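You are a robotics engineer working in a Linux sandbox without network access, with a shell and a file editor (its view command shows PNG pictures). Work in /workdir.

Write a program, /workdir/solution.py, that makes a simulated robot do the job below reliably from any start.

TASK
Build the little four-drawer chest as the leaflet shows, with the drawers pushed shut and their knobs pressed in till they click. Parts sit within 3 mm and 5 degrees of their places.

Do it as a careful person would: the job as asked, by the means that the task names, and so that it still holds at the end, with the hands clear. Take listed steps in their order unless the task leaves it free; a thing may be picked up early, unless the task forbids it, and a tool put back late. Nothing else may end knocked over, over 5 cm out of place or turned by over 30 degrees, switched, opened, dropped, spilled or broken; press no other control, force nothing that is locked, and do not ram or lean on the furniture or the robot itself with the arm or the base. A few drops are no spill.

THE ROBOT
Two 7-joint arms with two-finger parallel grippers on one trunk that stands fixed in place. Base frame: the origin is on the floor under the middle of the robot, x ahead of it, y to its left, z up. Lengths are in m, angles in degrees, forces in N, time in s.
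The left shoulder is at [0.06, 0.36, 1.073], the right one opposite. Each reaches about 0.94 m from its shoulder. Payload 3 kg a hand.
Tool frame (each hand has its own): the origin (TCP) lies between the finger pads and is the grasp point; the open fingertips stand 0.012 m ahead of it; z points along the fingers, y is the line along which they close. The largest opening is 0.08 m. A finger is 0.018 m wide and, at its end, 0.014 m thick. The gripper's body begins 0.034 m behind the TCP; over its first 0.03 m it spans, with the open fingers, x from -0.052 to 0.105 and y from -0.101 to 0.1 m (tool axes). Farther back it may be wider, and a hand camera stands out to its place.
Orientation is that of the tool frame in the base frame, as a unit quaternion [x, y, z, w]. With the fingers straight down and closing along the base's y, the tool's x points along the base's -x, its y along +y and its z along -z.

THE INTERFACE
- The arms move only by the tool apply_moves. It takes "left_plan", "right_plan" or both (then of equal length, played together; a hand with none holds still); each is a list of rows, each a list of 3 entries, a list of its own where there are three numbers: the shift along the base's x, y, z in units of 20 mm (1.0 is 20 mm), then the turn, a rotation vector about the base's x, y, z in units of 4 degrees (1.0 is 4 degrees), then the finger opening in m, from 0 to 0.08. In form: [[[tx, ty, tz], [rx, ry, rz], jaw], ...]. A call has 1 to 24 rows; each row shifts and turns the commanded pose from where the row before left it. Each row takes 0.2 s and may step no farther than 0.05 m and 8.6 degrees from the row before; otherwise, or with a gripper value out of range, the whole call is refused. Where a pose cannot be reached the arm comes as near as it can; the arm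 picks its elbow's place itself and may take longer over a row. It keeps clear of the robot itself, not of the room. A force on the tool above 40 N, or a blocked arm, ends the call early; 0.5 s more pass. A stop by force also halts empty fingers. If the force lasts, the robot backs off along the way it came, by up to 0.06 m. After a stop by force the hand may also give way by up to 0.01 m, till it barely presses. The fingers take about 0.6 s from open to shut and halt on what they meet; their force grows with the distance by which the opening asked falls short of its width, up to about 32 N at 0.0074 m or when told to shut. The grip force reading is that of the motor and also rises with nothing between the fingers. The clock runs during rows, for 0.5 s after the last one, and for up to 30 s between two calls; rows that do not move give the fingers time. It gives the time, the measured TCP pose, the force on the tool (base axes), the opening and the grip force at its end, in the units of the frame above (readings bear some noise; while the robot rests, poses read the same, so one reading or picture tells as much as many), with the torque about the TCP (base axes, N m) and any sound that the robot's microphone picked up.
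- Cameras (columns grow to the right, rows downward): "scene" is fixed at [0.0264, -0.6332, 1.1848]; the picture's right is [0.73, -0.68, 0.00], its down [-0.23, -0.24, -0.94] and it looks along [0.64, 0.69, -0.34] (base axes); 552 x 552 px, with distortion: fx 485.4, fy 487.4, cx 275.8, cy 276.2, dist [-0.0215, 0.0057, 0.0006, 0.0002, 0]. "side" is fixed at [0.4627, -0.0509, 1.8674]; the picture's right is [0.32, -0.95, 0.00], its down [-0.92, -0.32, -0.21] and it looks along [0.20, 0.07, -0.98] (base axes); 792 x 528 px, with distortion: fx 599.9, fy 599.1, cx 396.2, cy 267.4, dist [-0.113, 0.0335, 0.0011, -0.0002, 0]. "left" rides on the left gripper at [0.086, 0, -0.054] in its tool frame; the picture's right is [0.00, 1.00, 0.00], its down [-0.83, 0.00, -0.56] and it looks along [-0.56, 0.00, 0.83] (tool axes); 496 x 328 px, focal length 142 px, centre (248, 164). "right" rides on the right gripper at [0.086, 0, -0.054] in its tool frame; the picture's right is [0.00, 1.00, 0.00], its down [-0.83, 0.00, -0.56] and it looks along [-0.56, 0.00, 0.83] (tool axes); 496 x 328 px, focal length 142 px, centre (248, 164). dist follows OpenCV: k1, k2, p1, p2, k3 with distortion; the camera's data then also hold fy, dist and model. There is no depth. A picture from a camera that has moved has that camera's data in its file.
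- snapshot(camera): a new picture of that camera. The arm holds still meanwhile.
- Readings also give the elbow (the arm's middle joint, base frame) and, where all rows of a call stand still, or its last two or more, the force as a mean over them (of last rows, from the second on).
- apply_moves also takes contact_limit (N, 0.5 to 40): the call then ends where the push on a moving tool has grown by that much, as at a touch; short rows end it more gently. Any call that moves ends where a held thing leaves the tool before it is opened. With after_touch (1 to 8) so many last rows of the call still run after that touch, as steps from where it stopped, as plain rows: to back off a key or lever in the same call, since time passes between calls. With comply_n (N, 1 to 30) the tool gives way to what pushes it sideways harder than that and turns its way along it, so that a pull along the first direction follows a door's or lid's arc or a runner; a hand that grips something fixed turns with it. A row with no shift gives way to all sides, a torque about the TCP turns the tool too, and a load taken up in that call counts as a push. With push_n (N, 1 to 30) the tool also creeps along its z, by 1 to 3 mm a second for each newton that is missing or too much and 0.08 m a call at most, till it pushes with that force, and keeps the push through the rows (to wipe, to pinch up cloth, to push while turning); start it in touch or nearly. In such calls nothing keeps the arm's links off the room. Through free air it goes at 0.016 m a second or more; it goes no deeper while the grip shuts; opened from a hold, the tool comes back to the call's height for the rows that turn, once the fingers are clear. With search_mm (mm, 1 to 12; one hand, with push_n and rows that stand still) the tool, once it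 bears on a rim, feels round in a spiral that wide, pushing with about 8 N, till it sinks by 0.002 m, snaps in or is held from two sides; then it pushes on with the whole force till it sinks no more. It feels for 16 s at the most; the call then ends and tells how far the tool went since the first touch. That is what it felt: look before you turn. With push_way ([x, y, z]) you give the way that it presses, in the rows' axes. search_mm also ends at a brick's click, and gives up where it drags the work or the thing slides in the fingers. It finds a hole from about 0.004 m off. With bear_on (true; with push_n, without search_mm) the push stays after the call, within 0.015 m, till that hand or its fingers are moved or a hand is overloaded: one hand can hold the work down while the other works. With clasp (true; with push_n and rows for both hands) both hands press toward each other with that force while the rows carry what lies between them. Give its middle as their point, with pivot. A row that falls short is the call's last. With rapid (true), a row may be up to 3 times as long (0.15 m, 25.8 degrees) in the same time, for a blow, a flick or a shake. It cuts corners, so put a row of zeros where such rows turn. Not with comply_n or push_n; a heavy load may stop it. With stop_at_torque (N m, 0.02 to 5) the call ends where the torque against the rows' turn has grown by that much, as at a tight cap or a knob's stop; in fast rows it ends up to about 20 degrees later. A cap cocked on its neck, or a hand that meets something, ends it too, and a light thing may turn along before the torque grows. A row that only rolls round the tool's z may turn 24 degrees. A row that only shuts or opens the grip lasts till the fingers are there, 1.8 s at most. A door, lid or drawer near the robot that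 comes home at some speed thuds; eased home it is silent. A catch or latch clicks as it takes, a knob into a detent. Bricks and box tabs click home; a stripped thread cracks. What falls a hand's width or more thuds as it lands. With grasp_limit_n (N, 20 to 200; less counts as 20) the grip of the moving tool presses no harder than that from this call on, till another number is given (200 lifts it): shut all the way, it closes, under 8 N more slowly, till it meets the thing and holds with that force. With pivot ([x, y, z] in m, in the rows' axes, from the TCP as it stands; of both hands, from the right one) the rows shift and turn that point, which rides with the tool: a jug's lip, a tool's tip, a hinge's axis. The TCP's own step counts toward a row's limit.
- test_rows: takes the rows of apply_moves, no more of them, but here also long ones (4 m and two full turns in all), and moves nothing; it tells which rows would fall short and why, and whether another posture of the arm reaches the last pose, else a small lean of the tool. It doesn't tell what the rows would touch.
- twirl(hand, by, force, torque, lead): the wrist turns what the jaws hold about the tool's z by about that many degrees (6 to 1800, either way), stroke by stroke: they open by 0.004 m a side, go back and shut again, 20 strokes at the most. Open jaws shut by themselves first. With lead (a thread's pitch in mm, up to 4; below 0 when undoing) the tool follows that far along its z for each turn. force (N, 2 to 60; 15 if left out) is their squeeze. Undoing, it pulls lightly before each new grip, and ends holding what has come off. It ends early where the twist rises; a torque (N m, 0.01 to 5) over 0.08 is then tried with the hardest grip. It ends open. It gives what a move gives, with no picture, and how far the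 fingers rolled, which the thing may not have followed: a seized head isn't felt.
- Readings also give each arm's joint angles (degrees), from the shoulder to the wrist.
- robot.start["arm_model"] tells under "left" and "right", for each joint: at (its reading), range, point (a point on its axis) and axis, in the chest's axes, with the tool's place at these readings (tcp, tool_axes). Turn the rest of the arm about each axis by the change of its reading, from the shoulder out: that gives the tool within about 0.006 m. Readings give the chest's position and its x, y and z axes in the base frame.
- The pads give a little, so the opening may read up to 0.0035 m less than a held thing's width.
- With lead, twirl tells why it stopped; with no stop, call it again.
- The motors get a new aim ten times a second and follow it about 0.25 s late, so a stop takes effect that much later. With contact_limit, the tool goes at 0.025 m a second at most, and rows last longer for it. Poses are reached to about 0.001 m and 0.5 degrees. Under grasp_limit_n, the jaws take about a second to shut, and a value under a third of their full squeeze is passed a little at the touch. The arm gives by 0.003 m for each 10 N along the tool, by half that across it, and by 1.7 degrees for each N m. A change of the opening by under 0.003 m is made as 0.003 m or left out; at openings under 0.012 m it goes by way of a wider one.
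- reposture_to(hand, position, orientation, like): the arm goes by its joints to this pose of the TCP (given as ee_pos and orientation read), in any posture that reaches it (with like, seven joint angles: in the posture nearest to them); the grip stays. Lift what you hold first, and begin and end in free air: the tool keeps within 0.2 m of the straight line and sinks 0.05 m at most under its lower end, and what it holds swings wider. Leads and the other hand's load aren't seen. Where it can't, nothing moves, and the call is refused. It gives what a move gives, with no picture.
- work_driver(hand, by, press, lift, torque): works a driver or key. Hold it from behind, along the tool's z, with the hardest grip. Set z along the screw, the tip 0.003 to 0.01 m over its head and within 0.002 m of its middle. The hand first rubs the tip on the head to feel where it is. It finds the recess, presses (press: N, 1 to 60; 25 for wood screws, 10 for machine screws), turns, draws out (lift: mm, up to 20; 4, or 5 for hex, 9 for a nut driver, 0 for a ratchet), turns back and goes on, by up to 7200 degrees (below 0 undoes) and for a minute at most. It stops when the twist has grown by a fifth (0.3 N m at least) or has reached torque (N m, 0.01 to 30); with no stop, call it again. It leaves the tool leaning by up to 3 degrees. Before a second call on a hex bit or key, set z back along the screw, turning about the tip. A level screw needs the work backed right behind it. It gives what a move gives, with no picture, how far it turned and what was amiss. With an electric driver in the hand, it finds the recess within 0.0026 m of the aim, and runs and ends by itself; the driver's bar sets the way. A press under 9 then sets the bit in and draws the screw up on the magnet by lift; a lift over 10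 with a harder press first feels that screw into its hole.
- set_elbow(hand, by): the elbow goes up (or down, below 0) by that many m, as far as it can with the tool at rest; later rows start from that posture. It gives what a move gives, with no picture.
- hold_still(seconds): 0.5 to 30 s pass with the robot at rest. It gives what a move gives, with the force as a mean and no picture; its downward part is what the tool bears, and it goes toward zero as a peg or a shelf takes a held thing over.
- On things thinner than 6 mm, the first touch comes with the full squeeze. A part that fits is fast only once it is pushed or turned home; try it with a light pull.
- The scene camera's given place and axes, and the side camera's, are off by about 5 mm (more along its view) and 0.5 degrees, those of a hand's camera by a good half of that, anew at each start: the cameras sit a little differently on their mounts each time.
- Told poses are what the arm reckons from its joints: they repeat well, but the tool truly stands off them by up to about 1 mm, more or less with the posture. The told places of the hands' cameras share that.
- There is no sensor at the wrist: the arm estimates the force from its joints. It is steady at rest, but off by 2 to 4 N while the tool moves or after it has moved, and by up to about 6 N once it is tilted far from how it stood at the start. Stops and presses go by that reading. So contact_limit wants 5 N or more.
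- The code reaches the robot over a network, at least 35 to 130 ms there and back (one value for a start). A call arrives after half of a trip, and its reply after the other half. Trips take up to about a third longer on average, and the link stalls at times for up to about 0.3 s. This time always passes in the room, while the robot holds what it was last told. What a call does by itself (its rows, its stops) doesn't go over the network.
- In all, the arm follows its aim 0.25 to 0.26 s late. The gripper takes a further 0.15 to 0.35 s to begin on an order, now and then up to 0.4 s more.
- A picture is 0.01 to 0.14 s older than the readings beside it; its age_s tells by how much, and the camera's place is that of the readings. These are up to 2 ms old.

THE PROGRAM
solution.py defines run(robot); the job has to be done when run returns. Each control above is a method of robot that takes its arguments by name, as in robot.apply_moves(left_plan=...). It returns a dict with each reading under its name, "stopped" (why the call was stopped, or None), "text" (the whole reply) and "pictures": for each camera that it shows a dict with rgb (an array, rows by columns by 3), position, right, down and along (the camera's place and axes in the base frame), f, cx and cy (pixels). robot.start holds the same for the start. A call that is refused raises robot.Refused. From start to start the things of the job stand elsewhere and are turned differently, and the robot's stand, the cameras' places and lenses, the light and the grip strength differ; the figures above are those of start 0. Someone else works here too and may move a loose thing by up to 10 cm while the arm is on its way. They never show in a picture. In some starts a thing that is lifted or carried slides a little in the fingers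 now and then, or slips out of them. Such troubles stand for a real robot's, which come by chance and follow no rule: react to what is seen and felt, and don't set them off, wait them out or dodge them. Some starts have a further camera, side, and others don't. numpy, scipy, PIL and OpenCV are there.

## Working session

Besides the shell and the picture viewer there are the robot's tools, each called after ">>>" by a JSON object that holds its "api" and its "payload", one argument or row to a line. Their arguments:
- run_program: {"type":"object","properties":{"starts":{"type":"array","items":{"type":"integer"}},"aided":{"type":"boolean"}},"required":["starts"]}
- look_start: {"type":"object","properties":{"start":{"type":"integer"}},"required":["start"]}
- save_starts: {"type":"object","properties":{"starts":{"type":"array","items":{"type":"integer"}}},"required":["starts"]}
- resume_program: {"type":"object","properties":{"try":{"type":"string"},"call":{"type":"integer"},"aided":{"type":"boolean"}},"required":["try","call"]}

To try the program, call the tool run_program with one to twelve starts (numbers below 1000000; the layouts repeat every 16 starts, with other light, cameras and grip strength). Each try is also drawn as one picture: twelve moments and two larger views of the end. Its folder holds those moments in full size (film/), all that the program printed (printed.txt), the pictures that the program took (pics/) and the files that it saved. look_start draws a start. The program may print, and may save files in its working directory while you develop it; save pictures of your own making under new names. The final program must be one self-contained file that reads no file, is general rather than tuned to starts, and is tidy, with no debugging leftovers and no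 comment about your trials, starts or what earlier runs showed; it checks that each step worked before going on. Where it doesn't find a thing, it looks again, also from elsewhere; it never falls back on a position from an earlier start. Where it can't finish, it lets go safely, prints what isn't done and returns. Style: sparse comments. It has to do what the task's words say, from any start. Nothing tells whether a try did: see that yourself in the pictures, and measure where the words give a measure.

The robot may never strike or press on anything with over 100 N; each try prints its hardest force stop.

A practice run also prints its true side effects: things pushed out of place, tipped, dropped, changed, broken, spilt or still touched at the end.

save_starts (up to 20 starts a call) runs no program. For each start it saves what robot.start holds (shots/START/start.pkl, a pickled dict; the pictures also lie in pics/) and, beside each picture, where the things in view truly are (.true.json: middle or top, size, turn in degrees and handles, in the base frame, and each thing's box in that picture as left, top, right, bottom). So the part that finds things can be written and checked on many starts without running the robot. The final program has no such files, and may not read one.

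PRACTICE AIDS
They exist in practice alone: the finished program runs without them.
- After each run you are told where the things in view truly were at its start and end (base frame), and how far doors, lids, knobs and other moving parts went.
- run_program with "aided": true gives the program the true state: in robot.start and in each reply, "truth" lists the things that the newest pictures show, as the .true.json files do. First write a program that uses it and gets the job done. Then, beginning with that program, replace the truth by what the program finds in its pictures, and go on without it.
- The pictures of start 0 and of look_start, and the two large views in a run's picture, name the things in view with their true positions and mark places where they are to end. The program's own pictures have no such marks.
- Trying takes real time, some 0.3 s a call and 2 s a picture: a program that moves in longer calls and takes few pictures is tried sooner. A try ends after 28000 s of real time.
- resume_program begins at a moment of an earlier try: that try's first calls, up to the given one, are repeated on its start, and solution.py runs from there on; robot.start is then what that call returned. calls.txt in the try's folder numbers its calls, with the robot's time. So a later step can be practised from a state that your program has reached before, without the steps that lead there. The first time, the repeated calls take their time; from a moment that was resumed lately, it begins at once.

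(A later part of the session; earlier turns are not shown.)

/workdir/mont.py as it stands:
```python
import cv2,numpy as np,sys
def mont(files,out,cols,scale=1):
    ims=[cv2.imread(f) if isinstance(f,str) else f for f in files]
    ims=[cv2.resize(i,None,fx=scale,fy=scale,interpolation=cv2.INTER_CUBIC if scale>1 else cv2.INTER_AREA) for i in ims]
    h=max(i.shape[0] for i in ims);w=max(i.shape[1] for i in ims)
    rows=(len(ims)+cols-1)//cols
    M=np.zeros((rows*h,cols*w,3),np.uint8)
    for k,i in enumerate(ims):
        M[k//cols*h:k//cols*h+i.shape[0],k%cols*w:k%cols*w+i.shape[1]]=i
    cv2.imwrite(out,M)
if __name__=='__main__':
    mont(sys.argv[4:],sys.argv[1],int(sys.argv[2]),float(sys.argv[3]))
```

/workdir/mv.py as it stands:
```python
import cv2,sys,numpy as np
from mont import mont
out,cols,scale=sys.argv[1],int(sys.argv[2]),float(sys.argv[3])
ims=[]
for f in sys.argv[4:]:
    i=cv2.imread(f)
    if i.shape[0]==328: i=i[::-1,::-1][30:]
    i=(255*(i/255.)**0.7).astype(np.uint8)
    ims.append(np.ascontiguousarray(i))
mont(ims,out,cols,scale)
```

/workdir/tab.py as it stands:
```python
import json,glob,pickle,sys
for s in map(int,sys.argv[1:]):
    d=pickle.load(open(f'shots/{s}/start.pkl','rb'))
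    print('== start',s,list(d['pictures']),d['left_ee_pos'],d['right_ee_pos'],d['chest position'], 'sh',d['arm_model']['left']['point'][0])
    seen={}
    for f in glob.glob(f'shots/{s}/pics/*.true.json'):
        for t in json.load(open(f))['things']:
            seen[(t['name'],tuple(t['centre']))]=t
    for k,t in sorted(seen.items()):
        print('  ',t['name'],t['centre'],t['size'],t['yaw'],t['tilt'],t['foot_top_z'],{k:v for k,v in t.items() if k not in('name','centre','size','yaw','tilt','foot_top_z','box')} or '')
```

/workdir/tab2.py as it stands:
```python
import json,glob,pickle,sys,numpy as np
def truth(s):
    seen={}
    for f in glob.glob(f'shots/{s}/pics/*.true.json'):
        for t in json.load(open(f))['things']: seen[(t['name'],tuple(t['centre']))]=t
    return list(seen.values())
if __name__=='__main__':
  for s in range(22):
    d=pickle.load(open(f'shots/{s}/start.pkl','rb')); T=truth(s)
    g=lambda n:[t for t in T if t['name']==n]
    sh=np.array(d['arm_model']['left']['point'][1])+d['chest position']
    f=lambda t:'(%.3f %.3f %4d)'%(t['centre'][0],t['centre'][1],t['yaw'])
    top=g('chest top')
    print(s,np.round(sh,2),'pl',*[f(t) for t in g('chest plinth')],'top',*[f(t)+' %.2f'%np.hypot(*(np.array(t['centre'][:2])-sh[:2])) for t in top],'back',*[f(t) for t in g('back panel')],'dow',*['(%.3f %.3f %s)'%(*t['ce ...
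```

View /workdir/start0/pics/000_scene.png

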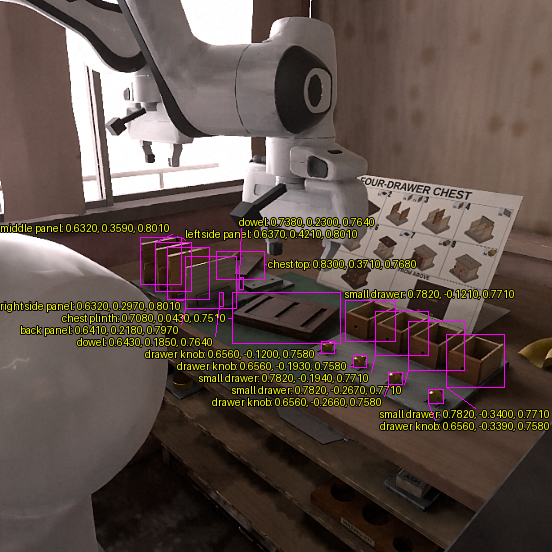

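View /workdir/start0/pics/000_side.png

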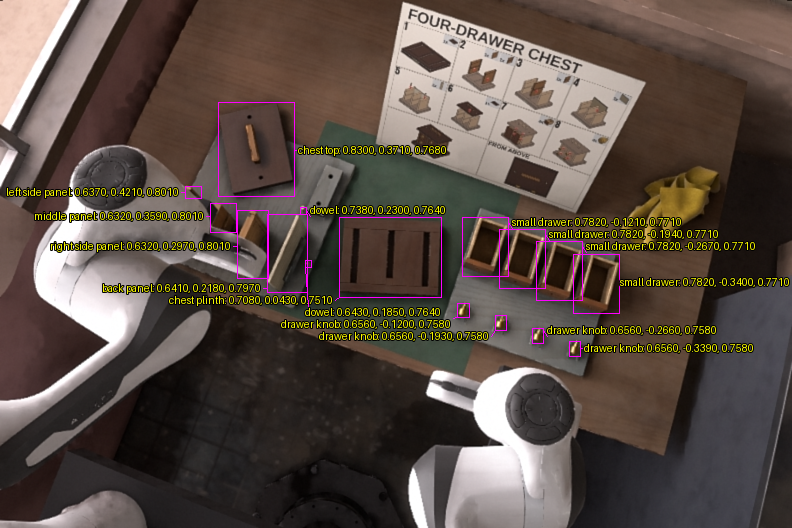

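```bash
cd /workdir && python3 tab2.py; python3 tab.py 1 7; cat t12.py
```

```text
0 [0.06 0.36 1.07] pl (0.708 0.043  106) top (0.830 0.371   32) 0.77 back (0.641 0.218   -2) dow (0.738 0.230 R) (0.643 0.185 R) k (0.656 -0.120  -90)
1 [0.06 0.36 1.07] pl (0.624 -0.445  118) top (0.880 -0.256 -140) 1.03 back (0.673 -0.234  -50) dow (0.725 -0.261 R) (0.468 -0.349 m) k (0.450 -0.478 -135)
2 [0.06 0.36 1.07] pl (0.829 0.030  175) top (0.815 0.331   74) 0.76 back (0.650 0.210    0) dow (0.656 0.157 m) (0.676 0.130 m) k (0.656 -0.120  -90)
3 [0.06 0.36 1.07] pl (0.875 0.051 -179) top (0.833 0.362   88) 0.77 back (0.700 0.210    0) dow (0.785 0.235 R) (0.724 0.146 m) k (0.706 -0.120  -90)
4 [0.06 0.36 1.07] pl (0.758 -0.007   84) top (0.796 0.301  -89) 0.74 back (0.648 0.154    1) dow (0.642 0.033 m) (0.752 0.129 R) k (0.656 -0.170  -90)
5 [0.06 0.36 1.07] pl (0.808 0.084   84) top (0.824 0.400   60) 0.76 back (0.632 0.252   -2) dow (0.626 0.100 m) (0.638 0.125 m) k (0.656 -0.070  -90)
6 [0.06 0.36 1.07] pl (0.777 0.035  -88) top (0.824 0.368   -4) 0.76 back (0.650 0.210    0) dow (0.822 0.157 m) (0.741 0.236 R) k (0.651 -0.123  -88)
7 [0.06 0.36 1.07] pl (0.825 0.044  -88) top (0.872 0.327  174) 0.81 back (0.692 0.220    0) dow (0.774 0.160 m) (0.686 0.199 R) k (0.706 -0.120  -90)
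8 [0.06 0.36 1.07] pl (0.821 0.041  -98) top (0.843 0.350  -11) 0.78 back (0.689 0.210    3) dow (0.771 0.176 R) (0.691 0.069 m) k (0.692 -0.121  -89)
9 [0.06 0.36 1.07] pl (0.828 0.005  176) top (0.864 0.335  -64) 0.80 back (0.704 0.208   -1) dow (0.790 0.194 R) (0.697 0.024 m) k (0.706 -0.120  -90)
10 [0.06 0.36 1.07] pl (0.716 0.089   -8) top (0.823 0.345 -179) 0.76 back (0.650 0.260    0) dow (0.628 0.207 m) (0.733 0.267 R) k (0.656 -0.070  -90)
11 [0.06 0.36 1.07] pl (0.853 0.009    9) top (0.851 0.328  109) 0.79 back (0.693 0.207    2) dow (0.721 0.098 m) k (0.706 -0.120  -90)
12 [0.06 0.36 1.07] pl (0.754 -0.084 -177) top (0.830 0.247   11) 0.78 back (0.650 0.110    0) dow (0.838 0.051 m) k (0.656 -0.220  -90)
13 [0.06 0.36 1.07] pl (0.859 0.053  -10) top (0.849 0.362  -90) 0.79 back (0.700 0.216    0) dow (0.698 0.045 m) (0.694 0.076 m) k (0.708 -0.117  -91)
14 [0.06 0.36 1.07] pl (0.761 -0.018 -100) top (0.781 0.306   89) 0.72 back (0.644 0.169    1) dow (0.633 0.095 m) (0.661 0.107 m) k (0.656 -0.170  -90)
15 [0.06 0.36 1.07] pl (0.837 -0.005  -89) top (0.835 0.314  -91) 0.78 back (0.682 0.172   -1) dow (0.685 -0.006 m) (0.683 0.049 m) k (0.681 -0.187  -83)
16 [0.06 0.36 1.07] pl (0.708 0.043  106) top (0.830 0.371   32) 0.77 back (0.641 0.218   -2) dow (0.738 0.230 R) (0.643 0.185 R) k (0.656 -0.120  -90)
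17 [0.06 0.36 1.07] pl (0.624 -0.445  118) top (0.880 -0.256 -140) 1.03 back (0.673 -0.234  -50) dow (0.725 -0.261 R) (0.468 -0.349 m) k (0.450 -0.478 -135)
18 [0.06 0.36 1.07] pl (0.829 0.030  175) top (0.815 0.331   74) 0.76 back (0.650 0.210    0) dow (0.656 0.157 m) (0.676 0.130 m) k (0.656 -0.120  -90)
19 [0.06 0.36 1.07] pl (0.875 0.051 -179) top (0.833 0.362   88) 0.77 back (0.700 0.210    0) dow (0.785 0.235 R) (0.724 0.146 m) k (0.706 -0.120  -90)
20 [0.06 0.36 1.07] pl (0.758 -0.007   84) top (0.796 0.301  -89) 0.74 back (0.648 0.154    1) dow (0.642 0.033 m) (0.752 0.129 R) k (0.656 -0.170  -90)
21 [0.06 0.36 1.07] pl (0.808 0.084   84) top (0.824 0.400   60) 0.76 back (0.632 0.252   -2) dow (0.626 0.100 m) (0.638 0.125 m) k (0.656 -0.070  -90)
== start 1 ['scene', 'right', 'left', 'side'] [0.5178, -0.022, 1.0054] [0.3302, -0.4261, 1.0858] [0.0001, 0.0001, 1.073] sh [0.06, 0.36, 0.0]
   back panel [0.673, -0.234, 0.797] [0.131, 0.006, 0.096] -50.0 0 [0.749, 0.844] 
   chest plinth [0.624, -0.445, 0.751] [0.184, 0.144, 0.022] 118.0 0 [0.74, 0.762] 
   chest top [0.88, -0.256, 0.768] [0.172, 0.12, 0.038] -140.0 0 [0.749, 0.787] 
   dowel [0.468, -0.349, 0.755] [0.008, 0.008, 0.03] 77.0 0 [0.74, 0.77] 
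   dowel [0.725, -0.261, 0.764] [0.008, 0.008, 0.03] -18.0 0 [0.749, 0.779] 
   drawer knob [0.295, -0.633, 0.758] [0.018, 0.018, 0.026] -135.0 90 [0.748, 0.768] 
   drawer knob [0.347, -0.581, 0.758] [0.018, 0.018, 0.026] -135.0 90 [0.748, 0.768] 
   drawer knob [0.398, -0.529, 0.758] [0.018, 0.018, 0.026] -135.0 90 [0.748, 0.768] 
   drawer knob [0.45, -0.478, 0.758] [0.018, 0.018, 0.026] -135.0 90 [0.748, 0.768] 
   left side panel [0.82, -0.095, 0.801] [0.018, 0.106, 0.104] -140.0 0 [0.749, 0.853] 
   middle panel [0.77, -0.133, 0.801] [0.024, 0.093, 0.104] -140.0 0 [0.749, 0.853] 
   right side panel [0.725, -0.175, 0.801] [0.018, 0.106, 0.104] -140.0 0 [0.749, 0.853] 
   small drawer [0.384, -0.722, 0.771] [0.054, 0.044, 0.093] -135.0 90 [0.749, 0.793] 
   small drawer [0.435, -0.67, 0.771] [0.054, 0.044, 0.093] -135.0 90 [0.749, 0.793] 
   small drawer [0.487, -0.619, 0.771] [0.054, 0.044, 0.093] -135.0 90 [0.749, 0.793] 
   small drawer [0.538, -0.567, 0.771] [0.054, 0.044, 0.093] -135.0 90 [0.749, 0.793] 
== start 7 ['scene', 'right', 'left', 'side'] [0.6065, 0.2821, 1.0172] [0.6342, -0.2522, 1.0282] [0.0001, 0.0002, 1.073] sh [0.06, 0.36, 0.0]
   back panel [0.692, 0.22, 0.797] [0.131, 0.006, 0.096] 0.0 0 [0.749, 0.844] 
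   chest plinth [0.825, 0.044, 0.751] [0.184, 0.144, 0.022] -88.0 0 [0.74, 0.762] 
   chest top [0.872, 0.327, 0.768] [0.172, 0.12, 0.038] 174.0 0 [0.749, 0.787] 
   dowel [0.686, 0.199, 0.764] [0.008, 0.008, 0.03] -132.0 0 [0.749, 0.779] 
   dowel [0.774, 0.16, 0.755] [0.008, 0.008, 0.03] 43.0 0 [0.74, 0.77] 
   drawer knob [0.706, -0.339, 0.758] [0.018, 0.018, 0.026] -90.0 90 [0.748, 0.768] 
   drawer knob [0.706, -0.266, 0.758] [0.018, 0.018, 0.026] -90.0 90 [0.748, 0.768] 
   drawer knob [0.706, -0.193, 0.758] [0.018, 0.018, 0.026] -90.0 90 [0.748, 0.768] 
   drawer knob [0.706, -0.12, 0.758] [0.018, 0.018, 0.026] -90.0 90 [0.748, 0.768] 
   left side panel [0.68, 0.422, 0.801] [0.018, 0.106, 0.104] -90.0 0 [0.749, 0.853] 
   middle panel [0.677, 0.36, 0.801] [0.024, 0.093, 0.104] -90.0 0 [0.749, 0.853] 
   right side panel [0.68, 0.298, 0.801] [0.018, 0.106, 0.104] -90.0 0 [0.749, 0.853] 
   small drawer [0.832, -0.34, 0.771] [0.054, 0.044, 0.093] -90.0 90 [0.749, 0.793] 
   small drawer [0.832, -0.267, 0.771] [0.054, 0.044, 0.093] -90.0 90 [0.749, 0.793] 
   small drawer [0.832, -0.194, 0.771] [0.054, 0.044, 0.093] -90.0 90 [0.749, 0.793] 
   small drawer [0.832, -0.121, 0.771] [0.054, 0.044, 0.093] -90.0 90 [0.749, 0.793] 
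from lib import *
st=pickle.load(open('shots/0/start.pkl','rb'))
ch={h:Chain(st['arm_model'][h],frame(st['chest position'])) for h in HANDS}
print(np.degrees(ch['right'].limits).T)
rng=np.random.default_rng(0)
def interp(poses,ds=0.04,da=12):
    out=[poses[0]]
    for A,B in zip(poses,poses[1:]):
        d=between(A,B); n=int(max(1,np.ceil(max(np.linalg.norm(d[:3])/ds,np.degrees(np.linalg.norm(d[3:]))/da))))
        out+=[nudged(A,d*(k+1)/n) for k in range(n)]
    return out
def scan(h,poses):
    c=ch[h]; q=rng.uniform(*c.limits.T,(300,7)); q[:,1]=np.abs(q[:,1]); q[:,[0,2]]*=0.6
    q,ok=c.solve(poses[0],q,60); q=q[ok]; q0=q.copy(); m=c.margin(q) if len(q) else []; ez=np.full(len(q),9.)
    for T in interp(poses):
        if not len(q): print('  none'); return
        q2,ok=c.solve(T,q,12); ok&=np.abs(q2-q).max(1)<0.7; q,q0,m,ez=q2[ok],q0[ok],np.minimum(m,c.margin(q2))[ok],ez[ok]
        if len(q): ez=np.minimum(ez,c.forward(q)[2][:,3,2])
    if not len(q): print('  none'); return
    for lo,hi in((1.25,2),(1.15,1.25),(1.0,1.15)):
        k=np.where((ez>lo)&(ez<=hi))[0]
        if len(k): i=k[m[k].argmax()]; print('   m%.0f'%m[i],np.round(np.degrees(q0[i])),'->',np.round(np.degrees(q[i])),'elbow %.2f'%ez[i])
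for name,B in (('nom',np.eye(4)),('far',mm(50,0,0)),('right',mm(0,-100,0)),('farleft',mm(50,50,0)),('L1',turn('z',-45)),('L1m',turn('z',45))):
    for y in (-0.12,-0.34):
        print(name,y)
        scan('right',[B@tool_at((0.645,y,0.767),0,47,True),B@tool_at((0.645,y,0.80),0,47,True),B@tool_at((0.63,-0.08,0.80),90,47,True),B@tool_at((0.63,0,0.79),90,47,True),B@tool_at((0.70,0,0.85),90,47,True)])
```

```bash
cd /workdir && for i in 1 2 3 4 5 6; do echo "#### e$i"; cat e$i.py; done | head -300
```

```text
#### e1
def run(robot):
    L,R=make_arms(robot)
    pl=[t for t in truth_things(robot.start['truth']) if t.name=='chest plinth'][0]
    def where():
        r=robot.snapshot(camera='side'); print('   plinth',[(t['centre'],t['yaw'],t['tilt']) for t in r['truth'] if t['name']=='chest plinth'])
        return [t for t in truth_things(r['truth']) if t.name=='chest plinth'][0].pose
    c=pl.pose[:3,3]; A=R
    T=tool_at(c+[0,0,0.06],0,0)
    A.go(at_height(T,0.95),T); A.rest(8); P=where()
    T=tool_at(move(P,[0.035,0,0.04]),yaw_of(P)-180 if abs(yaw_of(P))>90 else yaw_of(P),0)
    A.go(T,jaw=0.075); say(A,'above')
    r=A.shift([0,0,-0.012],4,contact_limit=6); say(A,'touch',r)
    r=A.rest(3,push_n=10); say(A,'push',r)
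    r=A.shift([-0.02,0,0],10,push_n=10); say(A,'drag',r); where()
    r=A.play([np.r_[0,0,0,0,0,np.radians(2)]]*10,push_n=10); say(A,'twist',r); where()
    r=A.play([np.r_[0,0,0,0,0,np.radians(-2)]]*10,push_n=25); say(A,'twist',r); where()
    A.shift([0,0,0.03],2); P=where()
    h=yaw_of(P); h=h-180 if abs(h)>90 else h
    tilt=30
    # lowest edge of the fingertips over the middle slot
    T=tool_at(move(P,[0,-0.0035,0.022]),h,tilt)@mm(-9,0,-12)@mm(0,0,0)
    T=shifted(T,0.003*np.array([-np.cos(np.radians(h)),-np.sin(np.radians(h)),0]))
    A.go(raised(T,0.03),jaw=0.055); A.go(raised(T,0.004)); A.settle(raised(T,0.004)); say(A,'above'); A.look(); L.look()
    r=A.shift([0,0,-0.014],5,contact_limit=6); say(A,'touch',r); print('sunk',(T[2,3]-A.pose[2,3])*1000)
    r=A.rest(3,push_n=8,push_way=[0,0,-1]); say(A,'push',r); print('sunk',(T[2,3]-A.pose[2,3])*1000); A.look()
    r=A.shift([-0.02,0,0],10,push_n=8,push_way=[0,0,-1]); say(A,'drag',r); where()
    r=A.shift([0,0.02,0],10,push_n=8,push_way=[0,0,-1]); say(A,'drag',r); where()
    r=A.play([np.r_[0,0,0,0,0,np.radians(3)]]*10,push_n=8,push_way=[0,0,-1]); say(A,'twist',r); where()
    r=A.play([np.r_[0,0,0,0,0,np.radians(-3)]]*10); say(A,'twist plain',r); where(); A.look()
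    A.shift([0,0,0.03],2); P=where()
#### e2
def run(robot):
    L,R=make_arms(robot)
    th=truth_things(robot.start['truth']); D={t.name:t for t in th}
    pl=D['chest plinth']
    def truth(*names):
        r=robot.snapshot(camera='side'); print('   truth',[(t['name'][:6],t['centre'],t['yaw'],t['tilt']) for t in r['truth'] if t['name'][:6] in names])
    A=L
    R.go(tool_at((0.5,-0.35,1.0),0))
    m=D['middle panel'].pose[:3,3]*[1,1,0]; views=[]
    for d,h,t in [((0,-0.03,0.92),0,20),((0,-0.05,0.91),60,0),((0.02,-0.05,0.91),0,-10),((0,-0.08,0.91),-70,0)]:
        A.go(tool_at(m+d,h,t)); A.rest(); views.append(A.look())
    fit(views,{A.eye:sigmas(3,3,3,.3,.3,.3)},fixed=th,reaches=(6,4,3))
    fr={t:sigmas(1,1,1,0,0,1) for t in th}; fr[A.eye]=sigmas(1,1,1,.3,.3,.3); fit(views,fr)
    print('eye',between(MOUNT,A.eye.pose)*1000)
    # drag plinth
    c=pl.pose[:3,3]; T=tool_at(move(pl.pose,[0,-0.06,0.04]),0,0)
    A.go(at_height(T,0.92),T,jaw=0.04); A.shift([0,0,-0.012],4,contact_limit=6); A.rest(2,push_n=10)
    A.shift([0.69-c[0],0,0],20,push_n=10); A.shift([0,0,0.05],3)
    pl.pose=[t for t in truth_things(robot.snapshot(camera='side')['truth']) if t.name=='chest plinth'][0].pose
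    A.go(at_height(A.pose,0.92))
    for name,x,y in (('right side panel',PITCH,3),('middle panel',0,-3.5),('left side panel',-PITCH,3)):
        p=D[name]; G=mm(0,0,104-14)@turn('z',90)@DOWN
        A.go(at_height(p.pose@G,0.92),raised(p.pose@G,0.04),jaw=0.035); A.rest()
        v=A.look(); fit([v],{p:sigmas(2,2,0.3,0,0,1)},th); print(name,show(p.pose),p.match)
        A.go(raised(p.pose@G,0.01),p.pose@G,pace=0.02); A.settle(p.pose@G)
        A.grip(0); A.rest(); say(A,'gripped')
        p.pose=inv(A.pose)@p.pose; p.hand=A.hand; print(' in hand',show(inv(G)),show(p.pose))
        A.shift([0,0,0.035],6); say(A,'lifted'); A.go(raised(A.pose,0.09)); A.rest()
        v=A.look(); sd=fit([v],{p:sigmas(2,.3,2,1,2,.5)},th); print(' seen',show(p.pose),p.match,p.count,sd*1000)
        goal=lambda up: pl.pose@mm(x,y,22+up)@inv(p.pose)
        A.go(at_height(goal(0),A.pose[2,3]),goal(6)); A.rest()
        for k in range(2):
            v=A.look(); sd=fit([v],{p:sigmas(1,.3,1,.5,1,.3),pl:sigmas(3,3,0.5,0,0,2)},th)
            print(' seen',show(p.pose),round(p.match,2),show(pl.pose),round(pl.match,2))
            A.settle(goal(2.5),0.3*MM,6)
        rel=lambda: show(inv(pl.pose@mm(x,y,22))@A.pose@p.pose)
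        print(' rel',rel())
        r=A.shift([0,0,-0.016],8,contact_limit=6); say(A,'down',r); print(' rel',rel())
        if (inv(pl.pose@mm(x,y,22))@A.pose@p.pose)[2,3]>-0.003:
            r=A.rest(2,push_n=10,search_mm=3); say(A,'search',r); print(' rel',rel())
        r=A.rest(4,push_n=20); say(A,'push',r); print(' rel',rel())
        v=A.look()
        A.grip(0.035); p.pose=A.pose@p.pose; p.hand=None
        A.shift([0,0,0.04],4); truth('chest ',name[:6]); A.go(at_height(A.pose,0.95))
    pickle.dump((th,L.eye.pose),open('state.pkl','wb'))
#### e3
def run(robot):
    st=dict(robot.start)
    if 'arm_model' not in st: print('no arm model in resume', list(st)); st['arm_model']=pickle.load(open('/workdir/shots/7/start.pkl','rb'))['arm_model']
    robot.start=st
    L,R=make_arms(robot)
    L.eye.pose=nudged(MOUNT,np.array([-0.156,-1.237,1.716,-4.64,-2.32,-1.62])*1e-3)
    def truth(*names):
        r=robot.snapshot(camera='side'); print('   truth',[(t['name'][:7],t['centre'],t['yaw'],t['tilt']) for t in r['truth'] if t['name'][:5] in names]); return r['truth']
    A=L
    A.go(tool_at((0.5,0.3,1.0),0))
    th=truth_things(truth('chest','middl','left ','right','back ','dowel')); D={t.name:t for t in th}
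    pl=D['chest plinth']
    def pick(p,G,jaw):
        A.go(at_height(p.pose@G,0.95),raised(p.pose@G,0.04),jaw=jaw); A.rest()
        v=A.look(); fit([v],{p:sigmas(2,2,0.3,0,0,1)},th); print(p.name,show(p.pose),round(p.match,2),p.count)
        A.go(raised(p.pose@G,0.01),p.pose@G,pace=0.02); A.settle(p.pose@G)
        A.grip(0); A.rest(); say(A,'gripped')
        p.pose=inv(A.pose)@p.pose; p.hand=A.hand; print(' in hand',show(inv(G)),show(p.pose))
        r=A.shift([0,0,0.035],6); r=A.go(at_height(A.pose,A.pose[2,3]+0.88-(A.pose@p.pose)[2,3])); A.rest(); say(A,'lifted',r)
        v=A.look(); sd=fit([v],{p:sigmas(2,.3,2,1,2,.5)},th); print(' seen',show(p.pose),round(p.match,2),p.count,np.round(sd*1000,1))
    def put(p,target,hover,depth,refs,jaw,push=20):
        goal=lambda up: raised(target(),up*MM)@inv(p.pose)
        r=A.go(at_height(goal(0),max(A.pose[2,3],goal(hover+20)[2,3]))); say(A,'over',r)
        if A.width<0.002: raise Trouble('lost')
        r=A.go(goal(hover+4),contact_limit=8); A.rest()
        if A.width<0.002: raise Trouble('lost')
        for k in range(2):
            fr={p:sigmas(1,.3,1,.5,1,.3)}; fr.update({t:sigmas(1,1,0.5,0,0,1) for t in refs})
            v=A.look(); sd=fit([v],fr,th)
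            print(' seen',show(p.pose),round(p.match,2),[(show(t.pose),round(t.match,2)) for t in refs])
            A.settle(goal(hover),0.3*MM,6)
        rel=lambda: inv(target())@A.pose@p.pose
        print(' rel',show(rel()))
        r=A.shift([0,0,-(hover+depth)*MM],12,contact_limit=6); say(A,'down',r); print(' rel',show(rel()))
        if rel()[2,3]>(hover-6)*MM:
            r=A.rest(2,push_n=10,search_mm=3); say(A,'search',r); print(' rel',show(rel()))
        r=A.rest(6,push_n=push); say(A,'push',r); print(' rel',show(rel()))
        v=A.look()
        A.grip(jaw); p.pose=A.pose@p.pose; p.hand=None
        A.shift([0,0,0.04],4); A.look(); A.go(at_height(A.pose,0.97))
    p=D['back panel']
    G=mm(-34,0,95.5-8)@turn('z',180 if abs(wrap(yaw_of(p.pose)))>90 else 0)@DOWN
    pick(p,G,0.025)
    sgn=1
    put(p,lambda: pl.pose@mm(0,47.3,22)@turn('z',0),96+2.5,3,[D['left side panel'],D['right side panel'],pl],0.018)
    truth('back ','chest')
    for p,s in zip([t for t in th if t.name=='dowel'],(D['left side panel'],D['right side panel'])):
        p.pose=flat(*p.pose[:3,3],0)
        pick(p,mm(0,0,33)@DOWN,0.025)
        put(p,lambda: flat(*move(s.pose,[0,-0.003,0.104-0.018]),0),18+2.5,3,[s],0.02)
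        truth('dowel')
#### e4
def run(robot):
    st=dict(robot.start)
    if 'arm_model' not in st: print('no arm model in resume', list(st)); st['arm_model']=pickle.load(open('/workdir/shots/7/start.pkl','rb'))['arm_model']
    robot.start=st
    L,R=make_arms(robot)
    L.eye.pose=nudged(MOUNT,np.array([-0.156,-1.237,1.716,-4.64,-2.32,-1.62])*1e-3)
    def truth(*names):
        r=robot.snapshot(camera='side'); print('   truth',[(t['name'][:7],t['centre'],t['yaw'],t['tilt']) for t in r['truth'] if t['name'][:5] in names]); return r['truth']
    A=L
    A.go(tool_at((0.5,0.3,1.0),0))
    th=truth_things(truth('chest','middl','left ','right','back ','dowel')); D={t.name:t for t in th}
    pl=D['chest plinth']
    def pick(p,G,jaw):
        A.go(at_height(p.pose@G,0.92),raised(p.pose@G,0.04),jaw=jaw); A.rest()
        v=A.look(); fit([v],{p:sigmas(2,2,0.3,0,0,1)},th); print(p.name,show(p.pose),round(p.match,2),p.count)
        A.go(raised(p.pose@G,0.01),p.pose@G,pace=0.02); A.settle(p.pose@G)
        A.grip(0); A.rest(); say(A,'gripped')
        p.pose=inv(A.pose)@p.pose; p.hand=A.hand; print(' in hand',show(inv(G)),show(p.pose))
        [A.shift([0,0,0.005],2) for k in range(3)]; A.look(); r=A.shift([0,0,0.02],6); r=A.go(at_height(A.pose,A.pose[2,3]+0.88-(A.pose@p.pose)[2,3])); A.rest(); say(A,'lifted',r)
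        v=A.look(); sd=fit([v],{p:sigmas(2,.3,2,1,2,.5)},th); print(' seen',show(p.pose),round(p.match,2),p.count,np.round(sd*1000,1))
    def put(p,target,hover,depth,refs,jaw,push=20):
        goal=lambda up: raised(target(),up*MM)@inv(p.pose)
        r=A.go(at_height(goal(0),max(A.pose[2,3],goal(hover+20)[2,3]))); say(A,'over',r)
        if A.width<0.002: raise Trouble('lost')
        r=A.go(goal(hover+4),contact_limit=8); A.rest()
        if A.width<0.002: raise Trouble('lost')
        for k in range(2):
            fr={p:sigmas(1,.3,1,.5,1,.3)}; fr.update({t:sigmas(1,1,0.5,0,0,1) for t in refs})
            v=A.look(); sd=fit([v],fr,th)
            print(' seen',show(p.pose),round(p.match,2),[(show(t.pose),round(t.match,2)) for t in refs])
            A.settle(goal(hover),0.3*MM,6)
        rel=lambda: inv(target())@A.pose@p.pose
        print(' rel',show(rel()))
        r=A.shift([0,0,-(hover+depth)*MM],12,contact_limit=6); say(A,'down',r); print(' rel',show(rel()))
        if rel()[2,3]>(hover-6)*MM:
            r=A.rest(2,push_n=10,search_mm=3); say(A,'search',r); print(' rel',show(rel()))
        r=A.rest(6,push_n=push); say(A,'push',r); print(' rel',show(rel()))
        v=A.look()
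        A.grip(jaw); p.pose=A.pose@p.pose; p.hand=None
        A.shift([0,0,0.04],4); A.look(); A.go(at_height(A.pose,0.97))

    p=D['chest top']
    G=mm(0,0,33)@tool_at((0,0,0),180,20)
    print(A.can_follow(at_height(p.pose@G,0.92),p.pose@G))
    pick(p,G,0.04)
    ds=[t for t in th if t.name=='dowel']
    put(p,lambda: pl.pose@mm(0,0,118)@turn('z',180),16+3,3,ds+[pl],0.04)
    truth('chest','dowel')
    log=[]
    for d,h,t in (((0,-0.11,0.06),90,10),((0.034,-0.10,0.06),90,20),((-0.034,-0.09,0.09),90,20),((-0.08,-0.12,0.08),60,10)):
        T=pl.pose@tool_at(d,h,t)
        if not log: A.go(tool_at((0.55,0.1,0.98),0),at_height(T,0.95))
        A.go(T,contact_limit=10 if not log else 20); A.rest(); r=robot.snapshot(camera='left'); log.append(('left',{k:v for k,v in A.state.items() if k!='pictures'},r['pictures']['left'],r['truth']))
    pickle.dump(log,open('log.pkl','wb'))
    A.go(raised(A.pose,0.15),tool_at((0.55,0.35,1.0),0))
#### e5
def run(robot):
    st=dict(robot.start)
    if 'arm_model' not in st: st['arm_model']=pickle.load(open('/workdir/shots/7/start.pkl','rb'))['arm_model']
    robot.start=st
    L,R=make_arms(robot)
    L.eye.pose=nudged(MOUNT,np.array([-0.156,-1.237,1.716,-4.64,-2.32,-1.62])*1e-3)
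    def truth(*names):
        r=robot.snapshot(camera='side'); print('   truth',[(t['name'][:7],t['centre'],t['yaw'],t['tilt']) for t in r['truth'] if t['name'][:7] in names]); return r['truth']
    A=R
    A.go(tool_at((0.45,-0.3,1.0),0))
    th=truth_things(truth()); D={t.name:t for t in th}
    pl=D['chest plinth']; pl.pose=flat(0.6942,0.0456,0.74,-88)
    ds=sorted([t for t in th if t.name=='small drawer'],key=lambda t:-t.pose[1,3])
    m=ds[2].pose[:3,3]*[1,1,0]; views=[]
    for d,h,t in [((-0.05,0,0.87),0,20),((-0.08,-0.05,0.87),60,0),((-0.08,0,0.87),0,-10),((-0.08,0,0.87),-70,0)]:
        A.go(tool_at(m+d,h,t)); A.rest(); views.append(A.look())
    A.eye.pose=nudged(MOUNT,np.array([-5.8,-0.9,0.9,0,2.3,-6.3])*1e-3)
    fr={t:sigmas(1,1,.5,0,0,1) for t in ds}; fr[A.eye]=sigmas(1,1,1,.3,.3,.3); fit(views,fr,th)
    print('eye',between(MOUNT,A.eye.pose)*1000,[round(t.match,2) for t in ds])
    A.go(tool_at((0.6,-0.25,1.0),0))
    r=A.reposture(tool_at((0.68,-0.25,0.92),0,47,True),np.radians([34,44,-9,104,-123,18,-32])); print(A.reading('joint angles'))
    G=tool_at(np.array([0,-46.5+5,43.5-5])*MM,90,47,True)
    for p,(x,z) in zip(ds[1:],((-PITCH/2,22),(PITCH/2,22),(-PITCH/2,72.5),(PITCH/2,72.5))):
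        T=p.pose@G; pre=T@mm(0,0,-40)
        print('can',A.can_follow(raised(pre,0.03),T))
        A.go(at_height(pre,0.86),pre,jaw=0.06); A.rest()
        v=A.look(); fit([v],{p:sigmas(2,2,0.3,0,0,1)},th); print(p.name,show(p.pose),round(p.match,2),p.count)
        T=p.pose@G
        A.settle(T@mm(0,0,-22)); r=A.go(T,pace=0.005,contact_limit=6); A.settle(T) if not r['stopped'] else print('stopped')
        A.grip(0); A.rest()
        p.pose=inv(A.pose)@p.pose; p.hand=A.hand; print(' in hand',A.width,show(p.pose@G))
        A.shift([0,0,0.01],4); A.shift([0,0,0.06],5); A.rest()
        if A.width<0.04: raise Trouble('lost')
        v=A.look(); sd=fit([v],{p:sigmas(2,.3,2,1,2,1)},th); print(' seen',show(p.pose@G),round(p.match,2),p.count,np.round(sd*1000,1))
        target=lambda: pl.pose@mm(x,-3.5,z+1)
        goal=lambda out: target()@mm(0,-out,0)@inv(p.pose)
        print('can',A.can_follow(at_height(goal(120),0.86),goal(120),goal(40)))
        A.go(at_height(goal(120)@np.eye(4),A.pose[2,3]) if 0 else frame([goal(120)[0,3],A.pose[1,3],0.86],A.pose[:3,:3]),at_height(goal(120),0.86),goal(120),goal(100)); A.rest()
        if A.width<0.04: raise Trouble('lost')
        for k in range(2):
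            v=A.look(); sd=fit([v],{p:sigmas(1,.3,1,.5,1,.5),pl:sigmas(1,1,0.5,0,0,1)},th)
            print(' seen',show(p.pose@G),round(p.match,2),show(pl.pose),round(pl.match,2))
            A.settle(goal(97),0.3*MM,6)
        rel=lambda: inv(target())@A.pose@p.pose
        print(' rel',show(rel()))
        f=pl.pose[:3,1]
        r=A.shift(f*0.057,20,contact_limit=5); print(' rel',show(rel()),r['stopped'] and 'stop',A.force); A.look()
        if rel()[1,3]<-0.06: raise Trouble('stuck')
        A.grip(0.066); p.pose=A.pose@p.pose; p.hand=None
        A.shift(-f*0.03,3); A.grip(0.0)
        S=target()@tool_at(np.array([0,-46.5-15,26])*MM,90,47,True)
        A.go(shifted(S,-f*0.055)); r=A.shift(f*0.058,20,contact_limit=5); print(' shut',show(inv(target())@A.pose),r['stopped'] and 'stop',A.force); A.look()
        A.shift(-f*0.06,3); A.go(at_height(A.pose,0.86),frame([A.pose[0,3],-0.25,0.86],A.pose[:3,:3]))
        truth('chest p','small d')
#### e6
def run(robot):
    st=dict(robot.start)
    if 'arm_model' not in st: st['arm_model']=pickle.load(open('/workdir/shots/7/start.pkl','rb'))['arm_model']
    robot.start=st
    L,R=make_arms(robot)
    L.eye.pose=nudged(MOUNT,np.array([-0.156,-1.237,1.716,-4.64,-2.32,-1.62])*1e-3)
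    def truth(*names):
        r=robot.snapshot(camera='side'); print('   truth',[(t['name'][:7],t['centre'],t['yaw'],t['tilt']) for t in r['truth'] if t['name'][:7] in names]); return r['truth']
    A=R

    A.eye.pose=nudged(MOUNT,np.array([-5.42,-0.93,0.88,-1.38,0.55,-4.85])*1e-3)
    th=truth_things(truth()); D={t.name:t for t in th}
    pl=D['chest plinth']; pl.pose=flat(0.695,0.0456,0.74,-88)
    pl.shape=joined([(PLINTH,(0,0,0)),(LEFT_SIDE,(-PITCH,3,14)),(RIGHT_SIDE,(PITCH,3,14)),(MIDDLE,(0,-3.5,14)),(BACK,(0,47.3,22)),(TOP,(0,0,118))])
    th=[t for t in th if t.name in('chest plinth','small drawer','drawer knob')]
    if A.width>0.04:
        A.jaw=0; G=tool_at(np.array([0,-46.5+5,43.5-5])*MM,90,47,True); p=Thing('d',DRAWER,inv(G)); p.hand='right'; x,z=-PITCH/2,72.5
        th=[t for t in th if t.pose[2,3]<0.8 or t.name!='small drawer']
        v=A.look(); sd=fit([v],{p:sigmas(2,.3,2,1,2,1)},th); print(' seen',show(p.pose@G),round(p.match,2),p.count,np.round(sd*1000,1))
        target=lambda: pl.pose@mm(x,-3.5,z+1)
        goal=lambda out: target()@mm(0,-out,0)@inv(p.pose)
        print('can',A.can_follow(at_height(goal(120),0.86),goal(120),goal(40)))
        A.go(at_height(goal(120)@np.eye(4),A.pose[2,3]) if 0 else frame([goal(120)[0,3],A.pose[1,3],0.86],A.pose[:3,:3]),at_height(goal(120),0.86),goal(120),goal(100)); A.rest()
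        if A.width<0.04: raise Trouble('lost')
        for k in range(2):
            v=A.look(); sd=fit([v],{p:sigmas(1,.3,1,.5,1,.5),pl:sigmas(1,1,0.5,0,0,1)},th)
            print(' seen',show(p.pose@G),round(p.match,2),show(pl.pose),round(pl.match,2))
            A.settle(goal(97),0.3*MM,6)
        rel=lambda: inv(target())@A.pose@p.pose
        print(' rel',show(rel()))
        f=pl.pose[:3,1]
        r=A.shift(f*0.057,20,contact_limit=5); print(' rel',show(rel()),r['stopped'] and 'stop',A.force); A.look()
        if rel()[1,3]<-0.06: raise Trouble('stuck')
        A.grip(0.066); p.pose=A.pose@p.pose; p.hand=None
        A.shift(-f*0.03,3); A.grip(0.0)
        S=target()@tool_at(np.array([0,-46.5-15,26])*MM,90,47,True)
        A.go(shifted(S,-f*0.055)); r=A.shift(f*0.058,20,contact_limit=5); print(' shut',show(inv(target())@A.pose),r['stopped'] and 'stop',A.force); A.look()
        A.shift(-f*0.06,3); A.go(at_height(A.pose,0.86),frame([A.pose[0,3],-0.25,0.86],A.pose[:3,:3]))
        truth('chest p','small d')
    th=[t for t in th if t.name!='drawer knob']
    p=Thing('knob',KNOB,flat(0.7064,-0.2665,0.758,-90))
    G=tool_at(np.array([0,-11,9.3])*MM,90,47,True)
    T=p.pose@G
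    A.go(at_height(T,0.86),raised(T,0.03),jaw=0.03); A.rest()
    v=A.look(); fit([v],{p:sigmas(2,2,0.1,0,0,1)},th); print(p.name,show(p.pose),round(p.match,2),p.count)
    T=p.pose@G
    A.settle(raised(T,0.008)); r=A.go(T,pace=0.003,contact_limit=6); A.settle(T) if not r['stopped'] else print('stopped')
    A.grip(0); A.rest()
    p.pose=inv(A.pose)@p.pose; p.hand=A.hand; print(' in hand',A.width,show(p.pose@G))
    A.shift([0,0,0.01],4); A.shift([0,0,0.02],5); A.rest()
    if A.width<0.01: raise Trouble('lost')
    v=A.look(); sd=fit([v],{p:sigmas(1,.3,1,.5,3,.5)},th); print(' seen',show(p.pose@G),round(p.match,2),p.count,np.round(sd*1000,1))
    d=Thing('d',DRAWER,pl.pose@mm(-PITCH/2,-2.5,22))
    target=lambda: d.pose@mm(0,-46.5-5.5,22)
    goal=lambda out: target()@mm(0,-out,0)@inv(p.pose)
    A.go(frame([goal(60)[0,3],A.pose[1,3],0.80],A.pose[:3,:3]),goal(60),goal(40),pace=0.02); A.rest()
    if A.width<0.01: raise Trouble('lost')
    v=A.look(); sd=fit([v],{p:sigmas(1,.3,1,.5,2,.5),pl:sigmas(1,1,0.1,0,0,1),d:sigmas(1,.5,.1,0,0,.5)},th)
    print(' seen',show(p.pose@G),round(p.match,2),show(pl.pose),round(pl.match,2),show(d.pose),d.match)
```

```bash
cd /workdir && ls runs/007_start4/pics | head -50; cat collect1.py; python3 mv.py v/a.png 2 1.8 $(ls runs/007_start4/pics/*.png | head -4)
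```

```text
000_left.json
000_left.png
000_right.json
000_right.png
000_scene.json
000_scene.png
000_side.json
000_side.png
003_left.json
003_left.png
006_right.json
006_right.png
009_left.json
009_left.png
012_left.json
012_left.png
014_left.json
014_left.png
016_left.json
016_left.png
019_left.json
019_left.png
022_left.json
022_left.png
024_left.json
024_left.png
027_left.json
027_left.png
029_left.json
029_left.png
032_left.json
032_left.png
034_left.json
034_left.png
037_left.json
037_left.png
042_right.json
042_right.png
044_right.json
044_right.png
047_right.json
047_right.png
049_right.json
049_right.png
051_right.json
051_right.png
054_right.json
054_right.png
057_right.json
057_right.png
import numpy as np, time, os, pickle
from scipy.spatial.transform import Rotation as Rot

def Rz(a): return Rot.from_euler('z',a,degrees=True).as_matrix()
def Ry(a): return Rot.from_euler('y',a,degrees=True).as_matrix()
def Rx(a): return Rot.from_euler('x',a,degrees=True).as_matrix()
DOWN=np.diag([-1.,1,-1])

def run(robot):
    st={'r':robot.start}; log=[]
    T={}
    for t in robot.start['truth']: T.setdefault(t['name'],[]).append(np.array(t['centre']))
    def pose(h):
        r=st['r']; return np.array(r[h+'_ee_pos']),Rot.from_quat(r[h+'_orientation']).as_matrix()
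    def go(h,p,R,jaw=0.08,extra=2):
        p0,R0=pose(h)
        d=np.array(p)-p0; rv=Rot.from_matrix(R@R0.T).as_rotvec(degrees=True)
        n=int(max(1,np.ceil(np.linalg.norm(d)/0.04),np.ceil(np.linalg.norm(rv)/8)))
        rows=[[list(d/n/0.02),list(rv/n/4),jaw]]*n+[[[0,0,0],[0,0,0],jaw]]*extra
        for i in range(0,len(rows),24): r=robot.apply_moves(**{h+'_plan':rows[i:i+24]})
        st['r']=r
        p1,R1=pose(h)
        if np.linalg.norm(p1-p)>0.003 or r['stopped']: print(h,np.round(p,3),'err',np.round((p1-p)*1000,1),r['stopped'],r[h+'_joint angles'])
        return r
    def snap(h):
        r=robot.snapshot(camera=h); log.append((h,{k:v for k,v in st['r'].items() if k!='pictures'},r['pictures'][h],r.get('truth')))
    def look(h,p,yaw=0,tilt=0,roll=0,jaw=0.08):
        go(h,p,Rz(yaw)@Rx(roll)@Ry(-tilt)@DOWN,jaw,5 if jaw!=st['r'][h+'_gripper_width'] else 2); snap(h)
    m=T['middle panel'][0]*[1,1,0]; pl=T['chest plinth'][0]*[1,1,0]
    d=np.mean(T['small drawer'],0)*[1,1,0]; k=np.mean(T['drawer knob'],0)*[1,1,0]
    go('right',[0.5,-0.3,1.05],DOWN)
    look('left',[0.65,0.2,1.1]); look('right',[0.65,-0.2,1.1])
    go('right',[0.5,-0.3,1.05],DOWN)
    look('left',m+[0.03,0,0.95])
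    for j,(dx,dy,z,yaw,tilt,roll) in enumerate([(0.0,0,0.9,0,0,0),(0.0,0.05,0.9,0,-15,0),(0.0,-0.08,0.9,0,-15,0),(0.0,-0.0,0.9,70,0,0),(0.0,-0.05,0.9,-70,0,0),(0.0,-0.05,0.9,-150,0,0),(0.0,-0.05,0.95,-70,0,0),(-0.03,-0.03,0.92,0,25,0),(0.0,-0.03,0.94,0,0,20),(0.0,-0.03,0.94,0,0,-20),(0.12,0,0.92,0,0,0)]):
        look('left',m+[dx,dy,z],yaw,tilt,roll,jaw=[0.08,0.04,0.0,0.02][j%4])
    go('left',[0.55,0.35,1.05],DOWN)
    go('right',pl+[0,0,1.0],DOWN)
    for j,(dx,dy,z,yaw,tilt,roll) in enumerate([(0.0,0,0.9,0,0,0),(0,0,0.83,0,0,0),(0.01,0,0.81,0,0,0),(-0.05,0,0.83,0,10,0),(0,0,0.88,0,0,0),(0,0,0.88,70,0,0),(0,0,0.88,-70,0,0),(0,0,0.88,150,0,0),(0,0,0.88,70,0,0),(0,0,0.9,0,20,0)]):
        look('right',pl+[dx,dy,z],yaw,tilt,roll,jaw=[0.08,0.04,0.0,0.02][j%4])
    go('right',d+[0,0,0.92],DOWN)
    for j,(dx,dy,z,yaw,tilt,roll) in enumerate([(0.0,0,0.88,0,0,0),(0.02,0.036,0.83,0,0,0),(-0.07,0.036,0.80,0,0,0),(-0.12,0.036,0.79,0,0,0),(-0.12,0.036,0.79,70,0,0),(-0.12,0.036,0.86,0,0,0),(0,0,0.85,-80,0,0),(0,0,0.85,0,0,0),(0,0,0.85,80,0,0),(0,0,0.85,170,0,0)]):
        look('right',d+[dx,dy,z],yaw,tilt,roll,jaw=[0.08,0.04,0.0,0.02][j%4])
    go('right',k+[0,0,0.9],Rz(180)@DOWN)
    go('right',k+[0,0,0.9],Ry(-45)@Rz(180)@DOWN); snap('right')
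    go('right',k+[0,0.036,0.80],Ry(-45)@Rz(180)@DOWN); snap('right')
    go('right',k+[0.05,0.036,0.80],Ry(-45)@Rz(180)@DOWN); snap('right')
    print(st['r']['right_joint angles'])
    pickle.dump(log,open('log.pkl','wb'))
```

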